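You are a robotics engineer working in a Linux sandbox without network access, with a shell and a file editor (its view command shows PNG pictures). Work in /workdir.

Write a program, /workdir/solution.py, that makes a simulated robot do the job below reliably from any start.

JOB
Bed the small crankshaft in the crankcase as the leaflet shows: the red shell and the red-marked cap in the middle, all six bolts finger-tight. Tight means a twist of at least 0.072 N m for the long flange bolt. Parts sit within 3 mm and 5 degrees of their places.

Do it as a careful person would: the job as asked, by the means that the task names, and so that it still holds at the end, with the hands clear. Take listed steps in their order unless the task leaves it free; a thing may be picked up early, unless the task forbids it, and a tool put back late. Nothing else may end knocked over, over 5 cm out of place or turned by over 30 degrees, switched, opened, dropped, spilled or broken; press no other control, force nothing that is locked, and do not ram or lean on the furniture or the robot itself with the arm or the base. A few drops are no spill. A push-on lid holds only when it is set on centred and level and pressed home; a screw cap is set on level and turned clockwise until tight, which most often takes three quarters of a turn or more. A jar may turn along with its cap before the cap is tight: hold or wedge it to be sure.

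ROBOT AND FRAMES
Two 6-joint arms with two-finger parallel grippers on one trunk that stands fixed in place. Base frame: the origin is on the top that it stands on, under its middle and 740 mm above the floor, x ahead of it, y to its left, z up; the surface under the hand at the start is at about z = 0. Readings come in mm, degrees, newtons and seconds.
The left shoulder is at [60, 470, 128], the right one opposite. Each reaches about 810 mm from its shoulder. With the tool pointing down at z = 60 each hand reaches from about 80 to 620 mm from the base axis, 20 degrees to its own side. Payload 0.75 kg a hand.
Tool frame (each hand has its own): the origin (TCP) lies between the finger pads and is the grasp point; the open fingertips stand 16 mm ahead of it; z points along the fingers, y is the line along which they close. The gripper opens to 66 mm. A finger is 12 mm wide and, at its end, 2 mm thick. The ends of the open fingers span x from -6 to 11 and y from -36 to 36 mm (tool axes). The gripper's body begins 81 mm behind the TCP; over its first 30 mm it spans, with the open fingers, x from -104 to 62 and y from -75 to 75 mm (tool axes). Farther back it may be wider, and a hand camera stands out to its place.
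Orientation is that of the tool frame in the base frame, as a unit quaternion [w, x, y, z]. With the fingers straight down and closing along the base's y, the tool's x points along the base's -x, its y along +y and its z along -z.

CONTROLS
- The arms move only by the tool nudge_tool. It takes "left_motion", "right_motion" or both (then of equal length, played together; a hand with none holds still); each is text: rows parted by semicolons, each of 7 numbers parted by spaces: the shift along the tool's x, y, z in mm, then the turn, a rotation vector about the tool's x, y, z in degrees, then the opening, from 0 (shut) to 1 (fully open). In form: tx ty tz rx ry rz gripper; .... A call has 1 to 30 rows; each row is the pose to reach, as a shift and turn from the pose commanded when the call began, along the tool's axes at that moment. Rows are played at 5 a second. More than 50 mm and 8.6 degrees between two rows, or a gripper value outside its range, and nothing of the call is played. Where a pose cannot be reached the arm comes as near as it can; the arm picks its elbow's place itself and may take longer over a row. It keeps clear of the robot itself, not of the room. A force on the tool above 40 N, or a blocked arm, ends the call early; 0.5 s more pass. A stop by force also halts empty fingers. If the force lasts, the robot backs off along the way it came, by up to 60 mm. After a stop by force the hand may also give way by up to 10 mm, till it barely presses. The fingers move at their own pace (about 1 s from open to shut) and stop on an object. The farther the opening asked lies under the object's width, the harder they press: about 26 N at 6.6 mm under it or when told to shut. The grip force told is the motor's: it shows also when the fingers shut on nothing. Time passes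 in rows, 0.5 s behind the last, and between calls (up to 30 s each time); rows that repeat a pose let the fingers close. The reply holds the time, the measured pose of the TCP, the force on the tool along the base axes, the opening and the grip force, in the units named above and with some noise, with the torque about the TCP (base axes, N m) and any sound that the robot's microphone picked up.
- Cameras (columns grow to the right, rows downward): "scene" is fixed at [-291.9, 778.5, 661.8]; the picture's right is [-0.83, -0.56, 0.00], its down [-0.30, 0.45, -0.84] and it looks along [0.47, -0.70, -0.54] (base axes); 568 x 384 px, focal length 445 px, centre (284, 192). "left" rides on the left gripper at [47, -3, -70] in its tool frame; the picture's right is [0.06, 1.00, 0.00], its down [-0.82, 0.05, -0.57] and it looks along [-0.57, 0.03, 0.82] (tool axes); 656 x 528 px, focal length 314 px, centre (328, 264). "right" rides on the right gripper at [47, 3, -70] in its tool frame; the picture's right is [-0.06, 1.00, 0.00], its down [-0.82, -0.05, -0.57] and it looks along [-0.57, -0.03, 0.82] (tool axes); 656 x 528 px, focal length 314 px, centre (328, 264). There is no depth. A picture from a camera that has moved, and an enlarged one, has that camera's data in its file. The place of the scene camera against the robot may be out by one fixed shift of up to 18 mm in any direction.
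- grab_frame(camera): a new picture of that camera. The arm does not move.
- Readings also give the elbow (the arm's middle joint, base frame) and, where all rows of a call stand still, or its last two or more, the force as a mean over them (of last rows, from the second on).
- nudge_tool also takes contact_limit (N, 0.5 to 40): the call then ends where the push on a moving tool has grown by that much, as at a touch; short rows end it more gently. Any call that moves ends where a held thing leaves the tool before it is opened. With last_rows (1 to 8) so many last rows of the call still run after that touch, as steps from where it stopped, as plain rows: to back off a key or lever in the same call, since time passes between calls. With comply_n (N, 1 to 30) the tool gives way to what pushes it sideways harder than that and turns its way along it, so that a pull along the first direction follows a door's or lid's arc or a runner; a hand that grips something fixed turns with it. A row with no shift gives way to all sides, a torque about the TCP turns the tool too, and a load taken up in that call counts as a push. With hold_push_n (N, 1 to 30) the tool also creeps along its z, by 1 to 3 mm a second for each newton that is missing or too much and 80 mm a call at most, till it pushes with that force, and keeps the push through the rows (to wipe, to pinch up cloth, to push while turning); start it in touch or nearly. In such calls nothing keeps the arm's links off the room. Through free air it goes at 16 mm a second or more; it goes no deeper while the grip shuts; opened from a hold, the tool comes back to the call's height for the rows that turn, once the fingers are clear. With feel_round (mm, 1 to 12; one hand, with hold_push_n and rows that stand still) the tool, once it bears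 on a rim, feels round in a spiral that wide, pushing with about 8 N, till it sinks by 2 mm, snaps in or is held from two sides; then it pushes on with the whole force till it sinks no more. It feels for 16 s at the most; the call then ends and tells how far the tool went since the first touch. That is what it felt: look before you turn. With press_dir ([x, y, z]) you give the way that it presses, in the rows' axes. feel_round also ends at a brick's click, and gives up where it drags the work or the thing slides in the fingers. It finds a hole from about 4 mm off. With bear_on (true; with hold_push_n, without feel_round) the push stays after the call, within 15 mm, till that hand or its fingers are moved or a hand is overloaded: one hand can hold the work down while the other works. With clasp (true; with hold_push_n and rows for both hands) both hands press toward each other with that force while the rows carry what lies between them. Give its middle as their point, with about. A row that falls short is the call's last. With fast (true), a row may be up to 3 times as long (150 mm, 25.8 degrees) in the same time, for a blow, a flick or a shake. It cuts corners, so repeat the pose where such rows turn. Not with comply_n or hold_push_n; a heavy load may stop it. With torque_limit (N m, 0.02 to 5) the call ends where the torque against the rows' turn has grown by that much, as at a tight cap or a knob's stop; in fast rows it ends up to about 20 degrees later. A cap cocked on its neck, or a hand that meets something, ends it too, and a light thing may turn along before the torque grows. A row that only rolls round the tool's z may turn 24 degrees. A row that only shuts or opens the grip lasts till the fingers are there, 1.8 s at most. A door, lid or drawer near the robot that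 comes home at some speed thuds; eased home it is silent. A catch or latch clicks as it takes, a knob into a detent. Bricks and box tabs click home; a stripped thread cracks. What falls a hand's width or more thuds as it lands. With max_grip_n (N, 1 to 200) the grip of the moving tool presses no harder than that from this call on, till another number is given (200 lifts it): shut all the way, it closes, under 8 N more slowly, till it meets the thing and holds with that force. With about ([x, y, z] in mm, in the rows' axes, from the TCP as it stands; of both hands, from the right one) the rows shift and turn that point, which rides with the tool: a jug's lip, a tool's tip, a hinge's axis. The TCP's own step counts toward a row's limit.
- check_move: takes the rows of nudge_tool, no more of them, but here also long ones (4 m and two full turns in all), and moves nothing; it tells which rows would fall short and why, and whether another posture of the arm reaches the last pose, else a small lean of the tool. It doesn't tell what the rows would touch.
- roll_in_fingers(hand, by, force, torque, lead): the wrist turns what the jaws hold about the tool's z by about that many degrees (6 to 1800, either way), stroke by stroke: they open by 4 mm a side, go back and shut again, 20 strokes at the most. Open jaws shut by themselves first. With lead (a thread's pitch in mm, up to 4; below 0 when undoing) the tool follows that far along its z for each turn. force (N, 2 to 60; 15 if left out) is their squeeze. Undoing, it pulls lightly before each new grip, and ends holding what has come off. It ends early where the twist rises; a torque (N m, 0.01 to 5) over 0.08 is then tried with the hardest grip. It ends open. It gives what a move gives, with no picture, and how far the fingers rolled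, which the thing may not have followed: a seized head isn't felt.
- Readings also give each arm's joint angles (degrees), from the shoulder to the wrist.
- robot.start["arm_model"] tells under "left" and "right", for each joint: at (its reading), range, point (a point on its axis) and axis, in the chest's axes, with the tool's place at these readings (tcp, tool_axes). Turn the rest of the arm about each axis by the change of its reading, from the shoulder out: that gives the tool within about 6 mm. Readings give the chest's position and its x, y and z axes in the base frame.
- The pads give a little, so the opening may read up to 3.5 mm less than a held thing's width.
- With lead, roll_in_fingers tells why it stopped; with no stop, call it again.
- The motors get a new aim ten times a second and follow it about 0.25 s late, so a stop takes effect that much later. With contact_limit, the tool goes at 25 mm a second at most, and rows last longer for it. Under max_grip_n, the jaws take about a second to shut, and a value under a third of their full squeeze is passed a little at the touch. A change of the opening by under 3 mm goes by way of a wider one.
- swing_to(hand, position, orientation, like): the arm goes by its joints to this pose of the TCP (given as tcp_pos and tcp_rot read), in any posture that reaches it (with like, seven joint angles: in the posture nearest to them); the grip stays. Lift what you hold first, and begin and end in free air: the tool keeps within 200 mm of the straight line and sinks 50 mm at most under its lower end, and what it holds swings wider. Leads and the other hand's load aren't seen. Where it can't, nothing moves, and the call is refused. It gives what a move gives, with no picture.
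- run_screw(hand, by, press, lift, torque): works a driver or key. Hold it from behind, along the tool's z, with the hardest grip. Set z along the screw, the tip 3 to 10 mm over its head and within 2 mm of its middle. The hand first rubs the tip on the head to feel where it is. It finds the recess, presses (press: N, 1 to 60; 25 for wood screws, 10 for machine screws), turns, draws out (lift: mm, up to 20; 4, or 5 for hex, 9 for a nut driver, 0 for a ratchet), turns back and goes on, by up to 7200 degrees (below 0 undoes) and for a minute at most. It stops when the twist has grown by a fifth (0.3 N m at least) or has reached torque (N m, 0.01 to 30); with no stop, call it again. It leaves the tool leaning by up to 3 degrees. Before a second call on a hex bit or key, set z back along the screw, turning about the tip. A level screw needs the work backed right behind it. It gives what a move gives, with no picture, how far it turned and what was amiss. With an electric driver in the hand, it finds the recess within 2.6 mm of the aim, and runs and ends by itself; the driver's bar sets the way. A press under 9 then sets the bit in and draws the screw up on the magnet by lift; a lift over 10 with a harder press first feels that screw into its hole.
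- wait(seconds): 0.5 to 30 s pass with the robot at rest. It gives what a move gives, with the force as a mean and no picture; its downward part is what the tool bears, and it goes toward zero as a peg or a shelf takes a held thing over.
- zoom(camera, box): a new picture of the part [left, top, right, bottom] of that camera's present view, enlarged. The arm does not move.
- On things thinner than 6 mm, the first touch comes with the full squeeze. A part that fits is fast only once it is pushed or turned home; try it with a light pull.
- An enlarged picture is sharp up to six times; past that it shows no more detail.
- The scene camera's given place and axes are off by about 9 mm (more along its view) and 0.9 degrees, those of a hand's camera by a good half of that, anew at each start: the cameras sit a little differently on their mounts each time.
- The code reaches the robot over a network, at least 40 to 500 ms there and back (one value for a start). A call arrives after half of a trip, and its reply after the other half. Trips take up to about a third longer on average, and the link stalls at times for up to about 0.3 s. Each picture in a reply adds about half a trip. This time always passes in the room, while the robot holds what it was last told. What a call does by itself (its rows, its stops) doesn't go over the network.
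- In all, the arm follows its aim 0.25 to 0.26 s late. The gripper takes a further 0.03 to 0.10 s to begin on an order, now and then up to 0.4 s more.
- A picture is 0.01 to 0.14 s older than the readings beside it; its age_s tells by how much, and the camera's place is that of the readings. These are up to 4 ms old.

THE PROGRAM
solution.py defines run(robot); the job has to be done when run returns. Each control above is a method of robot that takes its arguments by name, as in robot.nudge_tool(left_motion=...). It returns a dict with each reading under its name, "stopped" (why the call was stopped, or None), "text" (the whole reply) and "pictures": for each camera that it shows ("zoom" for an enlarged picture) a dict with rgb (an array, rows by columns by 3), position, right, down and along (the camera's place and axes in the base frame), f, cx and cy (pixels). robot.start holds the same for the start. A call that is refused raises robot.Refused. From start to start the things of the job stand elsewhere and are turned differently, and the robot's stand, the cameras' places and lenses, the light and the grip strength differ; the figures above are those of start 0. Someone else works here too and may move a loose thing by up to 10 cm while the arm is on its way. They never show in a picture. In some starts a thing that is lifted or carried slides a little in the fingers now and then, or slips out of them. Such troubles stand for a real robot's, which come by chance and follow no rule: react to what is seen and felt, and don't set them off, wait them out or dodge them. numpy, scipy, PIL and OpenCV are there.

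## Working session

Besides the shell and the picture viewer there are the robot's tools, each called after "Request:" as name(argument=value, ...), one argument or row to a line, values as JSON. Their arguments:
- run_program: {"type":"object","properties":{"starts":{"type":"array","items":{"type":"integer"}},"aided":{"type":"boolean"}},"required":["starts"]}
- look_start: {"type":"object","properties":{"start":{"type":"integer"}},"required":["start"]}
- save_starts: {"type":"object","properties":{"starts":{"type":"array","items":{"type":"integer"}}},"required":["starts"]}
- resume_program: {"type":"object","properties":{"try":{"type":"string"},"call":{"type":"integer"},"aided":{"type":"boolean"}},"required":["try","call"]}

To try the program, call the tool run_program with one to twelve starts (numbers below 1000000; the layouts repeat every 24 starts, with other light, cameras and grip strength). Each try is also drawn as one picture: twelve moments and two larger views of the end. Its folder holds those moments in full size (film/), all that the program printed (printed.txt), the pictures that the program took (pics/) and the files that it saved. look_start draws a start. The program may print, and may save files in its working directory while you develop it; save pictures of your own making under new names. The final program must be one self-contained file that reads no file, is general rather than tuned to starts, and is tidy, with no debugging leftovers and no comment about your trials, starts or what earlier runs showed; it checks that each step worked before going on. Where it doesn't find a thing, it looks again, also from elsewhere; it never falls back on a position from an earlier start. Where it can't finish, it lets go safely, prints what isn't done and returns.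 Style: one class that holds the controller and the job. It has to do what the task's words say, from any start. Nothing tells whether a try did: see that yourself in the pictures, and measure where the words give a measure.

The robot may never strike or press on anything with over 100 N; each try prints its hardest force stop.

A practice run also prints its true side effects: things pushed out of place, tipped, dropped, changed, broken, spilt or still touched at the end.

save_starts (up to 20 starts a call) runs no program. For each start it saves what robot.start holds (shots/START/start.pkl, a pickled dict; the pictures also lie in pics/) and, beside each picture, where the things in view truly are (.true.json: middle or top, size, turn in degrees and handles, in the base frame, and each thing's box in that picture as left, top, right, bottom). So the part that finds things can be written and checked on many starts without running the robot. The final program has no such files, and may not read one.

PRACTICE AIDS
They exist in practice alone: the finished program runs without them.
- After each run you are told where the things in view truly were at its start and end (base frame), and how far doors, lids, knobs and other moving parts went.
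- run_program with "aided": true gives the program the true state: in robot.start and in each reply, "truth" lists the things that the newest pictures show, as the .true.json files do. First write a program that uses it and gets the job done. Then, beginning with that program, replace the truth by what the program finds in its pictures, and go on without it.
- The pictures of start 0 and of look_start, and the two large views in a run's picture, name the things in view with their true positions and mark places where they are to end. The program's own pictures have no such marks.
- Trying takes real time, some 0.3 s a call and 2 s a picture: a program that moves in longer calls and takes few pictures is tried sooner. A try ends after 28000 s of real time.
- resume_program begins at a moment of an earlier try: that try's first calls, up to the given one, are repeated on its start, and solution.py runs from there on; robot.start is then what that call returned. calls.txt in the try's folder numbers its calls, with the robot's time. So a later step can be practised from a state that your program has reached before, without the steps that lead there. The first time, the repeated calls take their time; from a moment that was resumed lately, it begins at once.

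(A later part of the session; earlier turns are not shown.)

```bash
cd /workdir && ls && cat build.sh && wc -l src/*.py
```

```text
build.sh
exp.py
exp0.py
pics
runs
shots
solution.py
src
start0
tools
view
#!/bin/bash
cd /workdir
if [ "$1" = final ]; then cat src/p[0-9]_*.py > solution.py; else cat src/p[0-9]_*.py src/dev_tail.py exp.py > solution.py; fi
python3 -c "compile(open('solution.py').read(),'s','exec')"
   68 src/dev_tail.py
   67 src/p1_geometry.py
  197 src/p2_edges.py
  235 src/p3_models.py
  180 src/p4_search.py
  103 src/p5_arm.py
  267 src/p6_control.py
  376 src/p7_handling.py
  181 src/p8_recovery.py
  103 src/p9_job.py
 1777 total
```

```bash
cd /workdir && cat src/p1_geometry.py src/p2_edges.py
```

```text
import itertools

import cv2
import numpy as np
from scipy import ndimage
from scipy.optimize import least_squares
from scipy.spatial import ConvexHull
from scipy.spatial.transform import Rotation

X, Y, Z = np.eye(3)


# ---------------------------------------------------------------- rigid motions (mm, degrees)

def rot(vector):
    return Rotation.from_rotvec(np.radians(vector)).as_matrix()


def rotvec(matrix):
    return np.degrees(Rotation.from_matrix(matrix[:3, :3]).as_rotvec())


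def pose(position=(0, 0, 0), rotation=np.eye(3)):
    out = np.eye(4)
    out[:3, :3], out[:3, 3] = rotation, position
    return out


def shift(x=0.0, y=0.0, z=0.0):
    return pose((x, y, z))


def turn(x=0.0, y=0.0, z=0.0):
    return pose(rotation=rot((x, y, z)))


def twist(six):
    return pose(six[:3], rot(six[3:]))


def untwist(matrix):
    return np.r_[matrix[:3, 3], rotvec(matrix)]


def inv(matrix):
    return pose(-matrix[:3, :3].T @ matrix[:3, 3], matrix[:3, :3].T)


def apply(matrix, points):
    return np.asarray(points, float) @ matrix[:3, :3].T + matrix[:3, 3]


def unit(vectors):
    vectors = np.asarray(vectors, float)
    return vectors / np.maximum(np.linalg.norm(vectors, axis=-1, keepdims=True), 1e-9)


def heading(vector):
    return float(np.degrees(np.arctan2(vector[1], vector[0])))


def wrap(angle, period=360.0):
    return (angle + period / 2) % period - period / 2


def angle_between(a, b):
    return float(np.degrees(np.arccos(np.clip(unit(a) @ unit(b), -1, 1))))


# ---------------------------------------------------------------- edge models
# An edge is an array of samples: point (3), tangent (3), outward direction (3), the normal of
# a face that must look at the camera (3; zero for none) and the cue by which it shows (1).

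ANY, DARK, BRIGHT, WARM = range(4)


def samples(points, tangents, outward, facing, cue):
    count = len(points)
    return np.hstack([points] + [np.broadcast_to(np.asarray(v, float), (count, 3))
                                 for v in (tangents, outward, facing)] + [np.full((count, 1), cue)])


def line(start, end, outward=(0, 0, 0), facing=(0, 0, 0), cue=ANY, step=1.5):
    start, end = np.array(start, float), np.array(end, float)
    count = max(2, int(round(np.linalg.norm(end - start) / step)))
    along = (np.arange(count)[:, None] + 0.5) / count
    return samples(start + along * (end - start), unit(end - start), outward, facing, cue)


def arc(centre, radius, u=X, v=Y, span=(0, 360), facing=(0, 0, 0), cue=ANY, outward=None, step=1.2):
    count = max(4, int(round(np.radians(span[1] - span[0]) * radius / step)))
    angle = np.radians(span[0] + (span[1] - span[0]) * (np.arange(count)[:, None] + 0.5) / count)
    radial = np.cos(angle) * u + np.sin(angle) * v
    return samples(centre + radius * radial, np.cos(angle) * v - np.sin(angle) * u,
                   radial if outward is None else outward, facing, cue)


def solid(corners):
    """A convex body that hides what lies behind it, as the planes of its faces."""
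    return np.unique(ConvexHull(np.array(corners, float)).equations.round(4), axis=0)


def box(xs, ys, zs):
    return solid(list(itertools.product(xs, ys, zs)))


def rod(start, end, radius, sides=12):
    start, end = np.array(start, float), np.array(end, float)
    u = unit(np.cross(end - start, (0.3, 0.5, 0.7)))
    v = unit(np.cross(end - start, u))
    angle = np.arange(sides)[:, None] * 2 * np.pi / sides
    ring = radius * (np.cos(angle) * u + np.sin(angle) * v)
    return solid(np.vstack([start + ring, end + ring]))


def shape(edges, solids=(), rounds=()):
    """rounds are cylinders (start, end, radius, cue), whose outlines depend on the view."""
    return {"edges": np.vstack(edges), "solids": list(solids), "rounds": list(rounds)}


def inside(points, solids):
    return np.any([(points @ planes[:, :3].T + planes[:, 3] < 0).all(1) for planes in solids] + [points[:, 0] * 0], axis=0)


def hidden(points, eye, solids, margin=0.35):
    """Which of the points lie behind one of the solids, seen from the eye."""
    out = np.zeros(len(points), bool)
    for planes in solids:
        at_eye = planes[:, :3] @ eye + planes[:, 3] + margin
        rate = (points - eye) @ planes[:, :3].T
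        rate[np.abs(rate) < 1e-9] = 1e-9
        crossing = -at_eye / rate
        enter = np.where(rate < 0, crossing, 0).max(1)
        leave = np.where(rate > 0, crossing, 1).min(1)
        out |= np.maximum(enter, 0) < np.minimum(leave, 1)
    return out


def project(picture, points):
    """Pixels of points given in the camera's frame."""
    depth = np.maximum(points[..., 2:], 1.0)
    return points[..., :2] / depth * picture["f"] + (picture["cx"], picture["cy"])


def in_frame(picture, pixels, border=3):
    rows, columns = picture["rgb"].shape[:2]
    return ((pixels > border) & (pixels < (columns - 1 - border, rows - 1 - border))).all(-1)


def visible_edges(picture, model, place, others=(), most=10000):
    """The model's samples that show when it lies at place (camera frame) among the others."""
    eye = inv(place)[:3, 3]
    edges = [model["edges"]]
    for start, end, radius, cue in model["rounds"]:
        start, end = np.array(start, float), np.array(end, float)
        axis = unit(end - start)
        sight = eye - start - axis * ((eye - start) @ axis)
        near = radius / max(np.linalg.norm(sight), 1e-6)
        if near < 0.9:
            for side in (-1, 1):
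                out = near * unit(sight) + side * np.sqrt(1 - near ** 2) * np.cross(axis, unit(sight))
                edges.append(line(start + radius * out, end + radius * out, out, cue=cue, step=1.0))
    edges = np.vstack(edges)
    edges = edges[::len(edges) // most + 1]
    seen = apply(place, edges[:, :3])
    keep = (seen[:, 2] > 20) & in_frame(picture, project(picture, seen))
    sight = unit(eye - edges[:, :3])
    keep &= (np.abs(edges[:, 9:12]).sum(1) == 0) | ((edges[:, 9:12] * sight).sum(1) > 0.1)
    keep &= np.abs((edges[:, 3:6] * sight).sum(1)) < 0.97
    edges = edges[keep]
    edges = edges[~hidden(edges[:, :3], eye, model["solids"])]
    for other, where in others:
        edges = edges[~hidden(apply(inv(where) @ place, edges[:, :3]), inv(where)[:3, 3],
                              other["solids"], margin=other.get("margin", 0.35))]
    return edges


def edge_geometry(picture, edges, place):
    """Pixel, outward normal in the picture and camera-frame point of each sample."""
    seen = apply(place, edges[:, :3])
    pixels = project(picture, seen)
    tangent = unit(project(picture, apply(place, edges[:, :3] + 0.2 * edges[:, 3:6])) - pixels)
    normal = tangent[:, ::-1] * (1, -1)
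    outward = project(picture, apply(place, edges[:, :3] + 0.2 * edges[:, 6:9])) - pixels
    return pixels, normal * np.where((normal * outward).sum(1) < 0, -1, 1)[:, None], seen


def edge_strength(picture, pixels, normals, cues, reach):
    """How strongly an edge of each sample's cue shows at -reach..reach pixels along its normal."""
    if "tone" not in picture:
        picture["tone"] = np.sqrt(cv2.GaussianBlur(picture["rgb"].astype(np.float32), (0, 0), 0.7) + 4)
    steps = np.arange(-reach - 1, reach + 2)
    profile = 0
    for aside in (-1.5, 0, 1.5):
        grid = (pixels[:, None] + steps[:, None] * normals[:, None]
                + aside * (normals[:, ::-1] * (1, -1))[:, None]).astype(np.float32)
        profile = profile + cv2.remap(picture["tone"], grid, None, cv2.INTER_LINEAR,
                                      borderMode=cv2.BORDER_REPLICATE) / 3
    slope = profile[:, 2:] - profile[:, :-2]
    light = slope.mean(2)
    by_cue = np.stack([np.sqrt((slope ** 2).mean(2)), light, -light, slope[..., 2] - slope[..., 0]])
    return np.maximum(by_cue[cues.astype(int), np.arange(len(cues))], 0)


def match_edges(picture, edges, place, reach):
    """For each sample the offset (pixels) of the likeliest edge nearby and its weight."""
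    pixels, normals, seen = edge_geometry(picture, edges, place)
    strength = edge_strength(picture, pixels, normals, edges[:, 12], int(np.ceil(reach)) + 1)
    before, middle, after = strength[:, :-2], strength[:, 1:-1], strength[:, 2:]
    offsets = np.arange(middle.shape[1]) - middle.shape[1] // 2
    offsets = offsets + np.clip(0.5 * (before - after) / np.minimum(before - 2 * middle + after, -1e-6), -0.5, 0.5)
    worth = np.where((middle >= before) & (middle > after) & (middle > 0.22), middle / (middle + 1.0), 0)
    best = (worth * np.exp(-0.7 * (offsets / reach) ** 2)).argmax(1)
    rows = np.arange(len(edges))
    return offsets[rows, best], worth[rows, best], normals, seen


def edge_jacobian(picture, edges, place, normals, seen):
    """Pixels moved along each normal for a twist of the model in its own frame."""
    along = np.c_[normals, -(normals * seen[:, :2]).sum(1) / seen[:, 2]] * picture["f"] / seen[:, 2:]
    along = along @ place[:3, :3]
    return np.hstack([along, np.radians(np.cross(edges[:, :3], along))])


def level_spread(place, across, height, yaw):
    """The spread, in its own frame, of a model that may shift and turn on a level surface."""
    axes = np.abs(place[:3, :3].T)
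    return np.r_[axes @ (across, across, height), axes @ (0.3, 0.3, yaw)]


def fit_model(views, model, guess, spread, reach=2.5, prior=None):
    """Draws a model onto its edges in views: pairs of a picture and what hides things in it.

    Poses are in the first camera's frame. spread is how far (mm, degrees, in the model's frame) the
    pose may lie from the prior, reach how far (mm) edges are looked for at first. Gives the pose, the
    share of the samples that found their edge and their number."""
    place = guess.copy()
    prior = guess if prior is None else prior
    stiff = np.diag(1 / np.array(spread, float) ** 2)
    frames = [inv(picture["camera"]) @ views[0][0]["camera"] for picture, _ in views]
    for stage in np.geomspace(reach, min(reach, 0.5), 4):
        shown = [visible_edges(picture, model, frame @ place, others) for (picture, others), frame in zip(views, frames)]
        count = sum(len(edges) for edges in shown)
        if min(len(edges) for edges in shown) < 12:
            return place, 0.0, count
        for _ in range(3):
            rows = []
            for (picture, _), frame, edges in zip(views, frames, shown):
                scale = picture["f"] / np.median(apply(frame @ place, edges[:, :3])[:, 2])
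                pixels = max(stage * scale, 2.0)
                offset, worth, normals, seen = match_edges(picture, edges, frame @ place, pixels)
                rows.append(np.c_[edge_jacobian(picture, edges, frame @ place, normals, seen), offset, worth,
                                  np.full((len(edges), 3), (pixels, np.hypot(0.25 * scale, 0.7), 0.3 * scale + 0.4))])
            rows = np.vstack(rows)
            jacobian, (offset, worth, pixels, noise, tolerance) = rows[:, :6], rows[:, 6:].T
            step = np.zeros(6)
            for _ in range(4):
                miss = offset - jacobian @ step
                weight = worth / (1 + (miss / (0.4 * pixels)) ** 2) ** 2 / noise ** 2
                step = np.linalg.solve(jacobian.T @ (jacobian * weight[:, None]) + stiff,
                                       jacobian.T @ (weight * offset) - stiff @ untwist(inv(prior) @ place))
            place = place @ twist(step)
            share = float(np.mean((worth > 0) & (np.abs(offset - jacobian @ step) < tolerance)))
    return place, share, count
```

```bash
cd /workdir && cat src/p3_models.py
```

```text
# ---------------------------------------------------------------- the parts
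# All frames have y along the crankshaft and z up. The crankcase's origin is the middle of the
# middle bearing, on the parting plane; the flywheel end is -y and the label lies at -x.

SADDLES = (-66.0, 0.0, 66.0)
BOLT_X = 26.5
CASE_HOLES = np.array([(x, y, 0) for y in SADDLES for x in (-BOLT_X, BOLT_X)]
                      + [(x, y, 0) for y in (-66, -33, 0, 33, 66) for x in (-54.5, 54.5)], float)


def crankcase_shape():
    edges = [arc(hole, 4.0 if index < 6 else 2.5, cue=DARK) for index, hole in enumerate(CASE_HOLES)]
    solids = []
    for y in SADDLES:
        half = 9 if y else 11
        edges += [arc((0, y + side * half, 0), 17, X, -Z, (5, 175), step=2.5) for side in (-1, 1)]
        for s in (-1, 1):
            solids += [box((s * 36.3, s * 50.2), (y - half, y + half), (-1, 5)),
                       box((s * 17, s * 44), (y - half, y + half), (-30, 0))]
            edges += [line((s * 18, y + side * half, 0), (s * 35, y + side * half, 0), step=2) for side in (-1, 1)]
    for s in (-1, 1):
        solids.append(box((s * 44, s * 59), (-75, 75), (-6, 0)))
        edges.append(line((s * 59, -70, 0), (s * 59, 70, 0), step=3))
        edges += [line((s * 44, side * 13, 0), (s * 44, side * 55, 0), step=2.5) for side in (-1, 1)]
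    return shape(edges, solids)


def outline(half_x, half_y, height, corner=5):
    """The top rim of a holder's plate."""
    return [edge for s in (-1, 1) for edge in (
        line((s * half_x, corner - half_y, height), (s * half_x, half_y - corner, height), s * X, cue=BRIGHT, step=2.5),
        line((corner - half_x, s * half_y, height), (half_x - corner, s * half_y, height), s * Y, cue=BRIGHT, step=2.5))]


def shell_shape(half):
    """The origin is on the axis; the open side is up."""
    edges = []
    for s in (-1, 1):
        edges += [arc((0, s * half, 0), 15.2, X, -Z, (3, 177), -s * Y, WARM, s * Y),
                  arc((0, s * half, 0), 15.35, X, -Z, (3, 177), s * Y, WARM),
                  line((s * 15.2, 1 - half, 0), (s * 15.2, half - 1, 0), s * X, cue=WARM, step=1),
                  line((s * 17, 1 - half, 0), (s * 17, half - 1, 0))]
    solids = [solid([(r * np.cos(b), y, -r * np.sin(b)) for r in (15.6, 17) for y in (-half, half)
                     for b in np.radians(np.clip((a - 4, a + 26), 0, 180))]) for a in np.arange(0, 180, 22.5)]
    return shape(edges, solids)


def shell_holder_shape():
    solids = [box((-21, 21), (y - 5.5, y + 5.5), (7, 13)) for y in (-52, 0, 52)]
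    solids += [box((s * 16, s * 21), (y - 5.5, y + 5.5), (7, 24.5)) for y in (-52, 0, 52) for s in (-1, 1)]
    return shape(outline(26, 72, 7), solids)


def crankshaft_shape():
    """The origin is the middle of the middle journal; the flange is at -y, the keyway on top."""
    edges, solids, rounds = [], [], []
    corner, tangent = 57.7, 72.4
    for s in (-1, 1):
        pin = -s * X
        flank = np.cos(np.radians(tangent)) * pin + np.sin(np.radians(tangent)) * Z
        profile = [31 * (np.sin(a) * Z - np.cos(a) * pin) for a in np.radians(np.linspace(-corner, corner, 9))]
        profile += [15 * pin + 15.5 * (np.sin(a) * Z + np.cos(a) * pin)
                    for a in np.radians(np.linspace(-tangent, tangent, 9))]
        for inner, outer in ((11.5, 20.5), (46.5, 55.4)):
            solids.append(solid([point + s * y * Y for point in profile for y in (inner + 0.5, outer - 0.5)]))
            edges.append(line(profile[8] + s * (inner + 1) * Y, profile[8] + s * (outer - 1) * Y))
            for y, chamfer in ((inner, 1), (inner + 1, 0), (outer - 1, 0), (outer, 1)):
                edges += [arc(s * y * Y, 31 - chamfer, -pin, Z, (2 - corner, corner - 2), step=2),
                          arc(s * y * Y + 15 * pin, 15.5 - chamfer, pin, Z, (-tangent, tangent), step=2),
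                          line(s * y * Y + profile[8] - chamfer * flank,
                               s * y * Y + 15 * pin + (15.5 - chamfer) * flank, step=2)]
        rounds += [(15 * pin + s * 20.5 * Y, 15 * pin + s * 46.5 * Y, 12, ANY), (s * 55.4 * Y, s * 78 * Y, 15, ANY)]
    rounds += [(-11.5 * Y, 11.5 * Y, 15, ANY), (-78 * Y, -85 * Y, 22.5, ANY), (78 * Y, 104 * Y, 11, ANY)]
    for start, end, radius, _ in rounds:
        solids.append(rod(start, end, radius, 16))
        edges += [arc(start, radius, X, Z, step=2), arc(end, radius, X, Z, step=2)]
    return shape(edges, solids, rounds)


def cap_shape(half, marked):
    """The origin is on the bearing's axis, in the face that the cap stands on."""
    arch = half - 0.8
    edges = []
    solids = [solid([(s * x, t * arch, z) for s in (-1, 1) for t in (-1, 1)
                     for x, z in ((18.8, 14), (18.8, 24.7), (6, 28.5))])]
    for s in (-1, 1):
        solids += [box((s * 16, s * 36), (-half, half), (0, 14)), box((s * 18.8, s * 36), (-half, half), (0, 27.6))]
        for inset, z in ((0.55, 28), (0, 27.45)):
            edges += [line((s * x, 2 - half, z), (s * x, half - 2, z)) for x in (36 - inset, 18.7 + inset)]
            edges += [line((s * 20.5, t * (half - inset), z), (s * 34, t * (half - inset), z)) for t in (-1, 1)]
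        edges += [arc((s * BOLT_X, 0, 28), 5, step=0.9), arc((s * BOLT_X, 0, 27.5), 4.5, cue=DARK, step=0.9),
                  line((s * 36, 2 - half, 0), (s * 36, half - 2, 0), facing=s * X),
                  line((-6, s * arch, 28.5), (6, s * arch, 28.5)),
                  arc((0, s * half, 0), 15.15, X, Z, (10, 170), s * Y, step=2)]
        for t in (-1, 1):
            edges += [line((s * 20, t * half, 0), (s * 34, t * half, 0), facing=t * Y),
                      line((s * 17.8, t * arch, 25), (s * 6, t * arch, 28.5)),
                      line((s * 35.5, t * (half - 0.3), 2), (s * 35.5, t * (half - 0.3), 26), facing=s * X, step=2.5)]
        if marked:
            edges += [line((s * 7, -4.5, 28.6), (s * 7, 4.5, 28.6), s * X, cue=WARM),
                      line((-4, s * 7.5, 28.6), (4, s * 7.5, 28.6), s * Y, cue=WARM)]
    return shape(edges, solids)


def bolt_shape():
    """The origin is under the flange; two flats of the head face along y."""
    angle = np.radians(np.arange(7) * 60)
    corners = np.c_[np.cos(angle), np.sin(angle), 0 * angle] / np.cos(np.pi / 6)
    edges = [line(flat * a + z * Z, flat * b + z * Z, unit(a + b), facing * unit(a + b), step=1)
             for a, b in zip(corners, corners[1:]) for flat, z, facing in ((6.5, 1.4, 1), (6.5, 9.2, 0), (5.87, 10.45, 0))]
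    edges += [arc(0.5 * Z, 8.3, cue=DARK, step=1), arc(1.4 * Z, 7.55, step=1), arc(-39.5 * Z, 3.4, cue=DARK, step=0.7)]
    solids = [solid([flat * corner + z * Z for corner in corners[:6] for flat, z in ((6.5, 1.4), (6.5, 9.2), (5.87, 10.45))]),
              rod(0 * Z, 0.9 * Z, 8.5, 20), rod(-39 * Z, 0 * Z, 3.4)]
    return shape(edges, solids, [(-38.5 * Z, -14 * Z, 3.4, DARK)])


def finger_shape(gap):
    """Both fingers in the tool frame: the outline that the hand's camera sees."""
    edges, solids = [], []
    for s, y, thick in ((-1, gap / 2 - 0.07, 1.76), (1, gap / 2 - 0.07, 1.53)):
        def corner(near, outer, back):
            return (7.8 + 0.2 * back if near else -2.1 - 0.36 * back,
                    s * (y + thick + 0.445 * back if outer else y + 0.1 * back), 16 - back)
        edges += [line(corner(1, 0, 0), corner(0, 0, 0), -s * Y, cue=DARK, step=0.7),
                  line(corner(1, 0, 0), corner(1, 1, 0), Z, cue=DARK, step=0.4),
                  line(corner(1, 1, 1), corner(1, 1, 30), s * Y, cue=DARK, step=1),
                  line(corner(0, 0, 1), corner(0, 0, 35), -s * Y, cue=DARK, step=1)]
        solids += [solid([corner(near, outer, back) for near in (0, 1) for outer in (0, 1) for back in (0, 85)]),
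                   box((0, 22), (s * (y + 8), s * (y + 60)), (-65, -32))]
    return {**shape(edges), "hiders": {"solids": solids, "margin": -0.8}}


def finger_outline(gap):
    """Points on the fingers, in the tool frame."""
    return np.array([(x, s * (gap / 2 + thick), 16 - back) for back in (2, 8, 16, 26, 40) for s in (-1, 1)
                     for x in (7.8 + 0.2 * back, -2.1 - 0.36 * back) for thick in (0, 1.7 + 0.445 * back)])


def combine(members):
    """One model of several, each given with its pose."""
    edges, solids, rounds = [], [], []
    for model, place in members:
        turned = model["edges"][:, :12].reshape(-1, 4, 3) @ place[:3, :3].T
        turned[:, 0] += place[:3, 3]
        edges.append(np.c_[turned.reshape(-1, 12), model["edges"][:, 12]])
        solids += [planes @ inv(place) for planes in model["solids"]]
        rounds += [(apply(place, start), apply(place, end), *rest) for start, end, *rest in model["rounds"]]
    return shape(edges, solids, rounds)


def fallen_shape(kind):
    """A part's model for any way of lying; "core" are points inside it."""
    model, half, extra = SHAPES[kind], HALF_WIDTHS.get(kind), []
    if kind == "bolt":
        rounds = [(-38.5 * Z, -1 * Z, 3.4, DARK), (2 * Z, 9 * Z, 7.1, DARK)]
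        edges = [arc(-39.4 * Z, 3.2, cue=DARK, outward=-Z, step=0.7), arc(10.2 * Z, 6.4, cue=DARK, outward=Z),
                 arc(0.4 * Z, 8.3, cue=DARK)]
        solids = [rod(start - Z, end + Z, radius) for start, end, radius, _ in rounds] + [rod(0 * Z, Z, 8.4, 20)]
        return {**shape(edges, solids, rounds), "core": np.arange(-35, 8, 4)[:, None] * Z, "dark": True}
    core = np.arange(-80, 100, 15)[:, None] * Y
    for s, t in itertools.product((-1, 1), repeat=2):
        if "shell" in kind:
            core = arc(0 * Z, 16, X, -Z, (0, 180), step=5)[:, :3]
            extra += [arc((0, t * half, 0), 17, s * X, -Z, (3, 90))]
        if "cap" in kind:
            core = np.array([(x, 0, z) for x in (-30, -22, 22, 30) for z in (6, 22)] + [(x, 0, 21) for x in (-12, 0, 12)])
            extra += [line((s * x, t * half, 2), (s * x, t * half, 26), facing=t * Y) for x in (36, 18.7)]
            extra += [arc((0, t * half, 0), 16.6, s * X, Z, (5, 90), t * Y, WARM),
                      line((s * 16, t * half, 0), (s * 34, t * half, 0), facing=-Z),
                      line((s * 36, 0, 0), (s * 36, t * (half - 1), 0), facing=-Z),
                      arc((s * BOLT_X, 0, 0), 4.5, X, t * Y, (0, 180), -Z, DARK)]
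    return {**shape([model["edges"]] + extra, model["solids"], model["rounds"]), "core": core}


def resting(model, up):
    """The pose of a part that lies on the bench with this direction of its own pointing up."""
    axis = np.cross(up, Z)
    return pose(-(model["edges"][:, :3] @ unit(up)).min() * Z, rot((unit(axis) if axis.any() else Y) * angle_between(up, Z)))


CASE = crankcase_shape()
CASE_HEIGHT = 72.0
CAP_HEIGHT = 28.0
HALF_WIDTHS = {"red shell": 10.8, "copper shell": 8.8, "wide cap": 10.5, "narrow cap": 8.5}
SHAPES = {"crankcase": CASE, "red shell": shell_shape(10.8), "copper shell": shell_shape(8.8), "crankshaft": crankshaft_shape(),
          "wide cap": cap_shape(10.5, True), "narrow cap": cap_shape(8.5, False), "bolt": bolt_shape(),
          "shell holder": shell_holder_shape(),
          "crankshaft holder": shape(outline(36, 85, 7)),
          "bolt holder": shape(outline(42, 66, 30), [box((-42, 42), (-66, 66), (0, 30))])}
CONTENTS = {"shell holder": [("red shell" if y < 0 else "copper shell", shift(0, y, 30)) for y in (-52, 0, 52)],
            "crankshaft holder": [("crankshaft", shift(z=42))],
            "bolt holder": [("bolt", shift(x, y, 44)) for x in (-23, 23) for y in (-46, 0, 46)]}
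FOOTPRINTS = {"crankcase": (80, 113), "mast": (50, 50), "shell holder": (26, 72), "crankshaft holder": (36, 104),
              "bolt holder": (42, 66), "wide cap": (36, 11), "narrow cap": (36, 9)}
ON_THE_BENCH = ("shell holder", "bolt holder", "wide cap", "narrow cap", "narrow cap", "crankshaft holder")

# Where the fingertips take each part and how wide it reads there, its weight (N), the turn after which it
# looks the same, the room that the fingers get round it and how far above its seat it is looked at.
HANDLING = {kind: dict(zip(("tips", "width", "weight", "period", "room", "hover"), row)) for kind, *row in (
    ("red shell", (0, 0, -19), 21.0, 0.0, 180, 14, 28),
    ("copper shell", (0, 0, -19), 16.8, 0.0, 180, 14, 28),
    ("crankshaft", (0, 0, 10), 41.0, 13.0, 360, 12, 45),
    ("wide cap", (0, 0, 23.5), 21.4, 2.2, 180, 6, 38),
    ("narrow cap", (0, 0, 23.5), 17.2, 1.8, 180, 6, 38),
    ("bolt", (-2.8, 0, 4), 12.0, 0.0, 60, 11, 39))}
BOLT_PROUD = 8.0
BOLT_PITCH = 1.25

# The directions that can point up when a part has fallen, each with the turn after which it looks the same.
LYING = X + 0.11 * Z
WAYS_UP = {"cap": ((Z, 180), (Y, 360), (-Z, 180), (X, 360)), "shell": ((Z, 180), (-Z, 180), (Y, 360)),
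           "bolt": ((LYING, 360), (-Z, 10)), "crankshaft": ((Z, 360),)}

# What the hand must keep out of, beside the solids of the models.
BULK = {"crankcase": [box((-61, 61), (-88, 88), (-72, 0)), box((-80, 80), (-113, 113), (-72, -64))],
        "shell holder": [box((-26, 26), (-72, 72), (0, 7))],
        "crankshaft holder": [box((-36, 36), (-85, 85), (0, 7))]}
HAND_OUTLINE = np.array([(x, y, z) for x in (-35, 35) for y in (-75, -25, 25, 75) for z in (-81, -130)]
                        + [(-104, 0, -81), (-70, 0, -81), (68, 0, -70), (0, -40, -200), (0, 40, -200)])
MAST = [rod(0 * Z, 100 * Z, 58), rod(0 * Z, 600 * Z, 40)]


def regrips(kind):
    """For each way up of a fallen part: where the fingers take it, the axis along which they close, its width
    there and the way up in which they put it down. All is in the part's frame."""
    width = HANDLING[kind]["width"]
    return [(unit(up), np.array(point, float), closing, width, unit(onto)) for up, point, closing, width, onto in {
        "cap": [(Z, (0, 0, 21), Y, width, Z), (Z, (26.5, 0, 20), Y, width, Z), (Y, (26.5, 0, 14), Z, 28, X),
                (-Y, (26.5, 0, 14), Z, 28, X), (-Z, (26.5, 0, 14), Y, width, X), (X, (26.5, 0, 14), Y, width, Z)],
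        "shell": [(Z, (11, 0, -12), Y, width, Z), (-Z, (8, 0, -8), Y, width, X), (Y, (0, 0, -0.5), X, 34, Z),
                  (-Y, (0, 0, -0.5), X, 34, Z)],
        "bolt": [(LYING, (0.8, 0, -16.5), Y, 7, Z), (LYING, (0.8, 0, -27), Y, 7, LYING), (-Z, (0, 0, -22), Y, 7, LYING)],
        "crankshaft": [(Z, (0, 0, 12), Y, width, Z)]}[kind.split()[-1]]]
```

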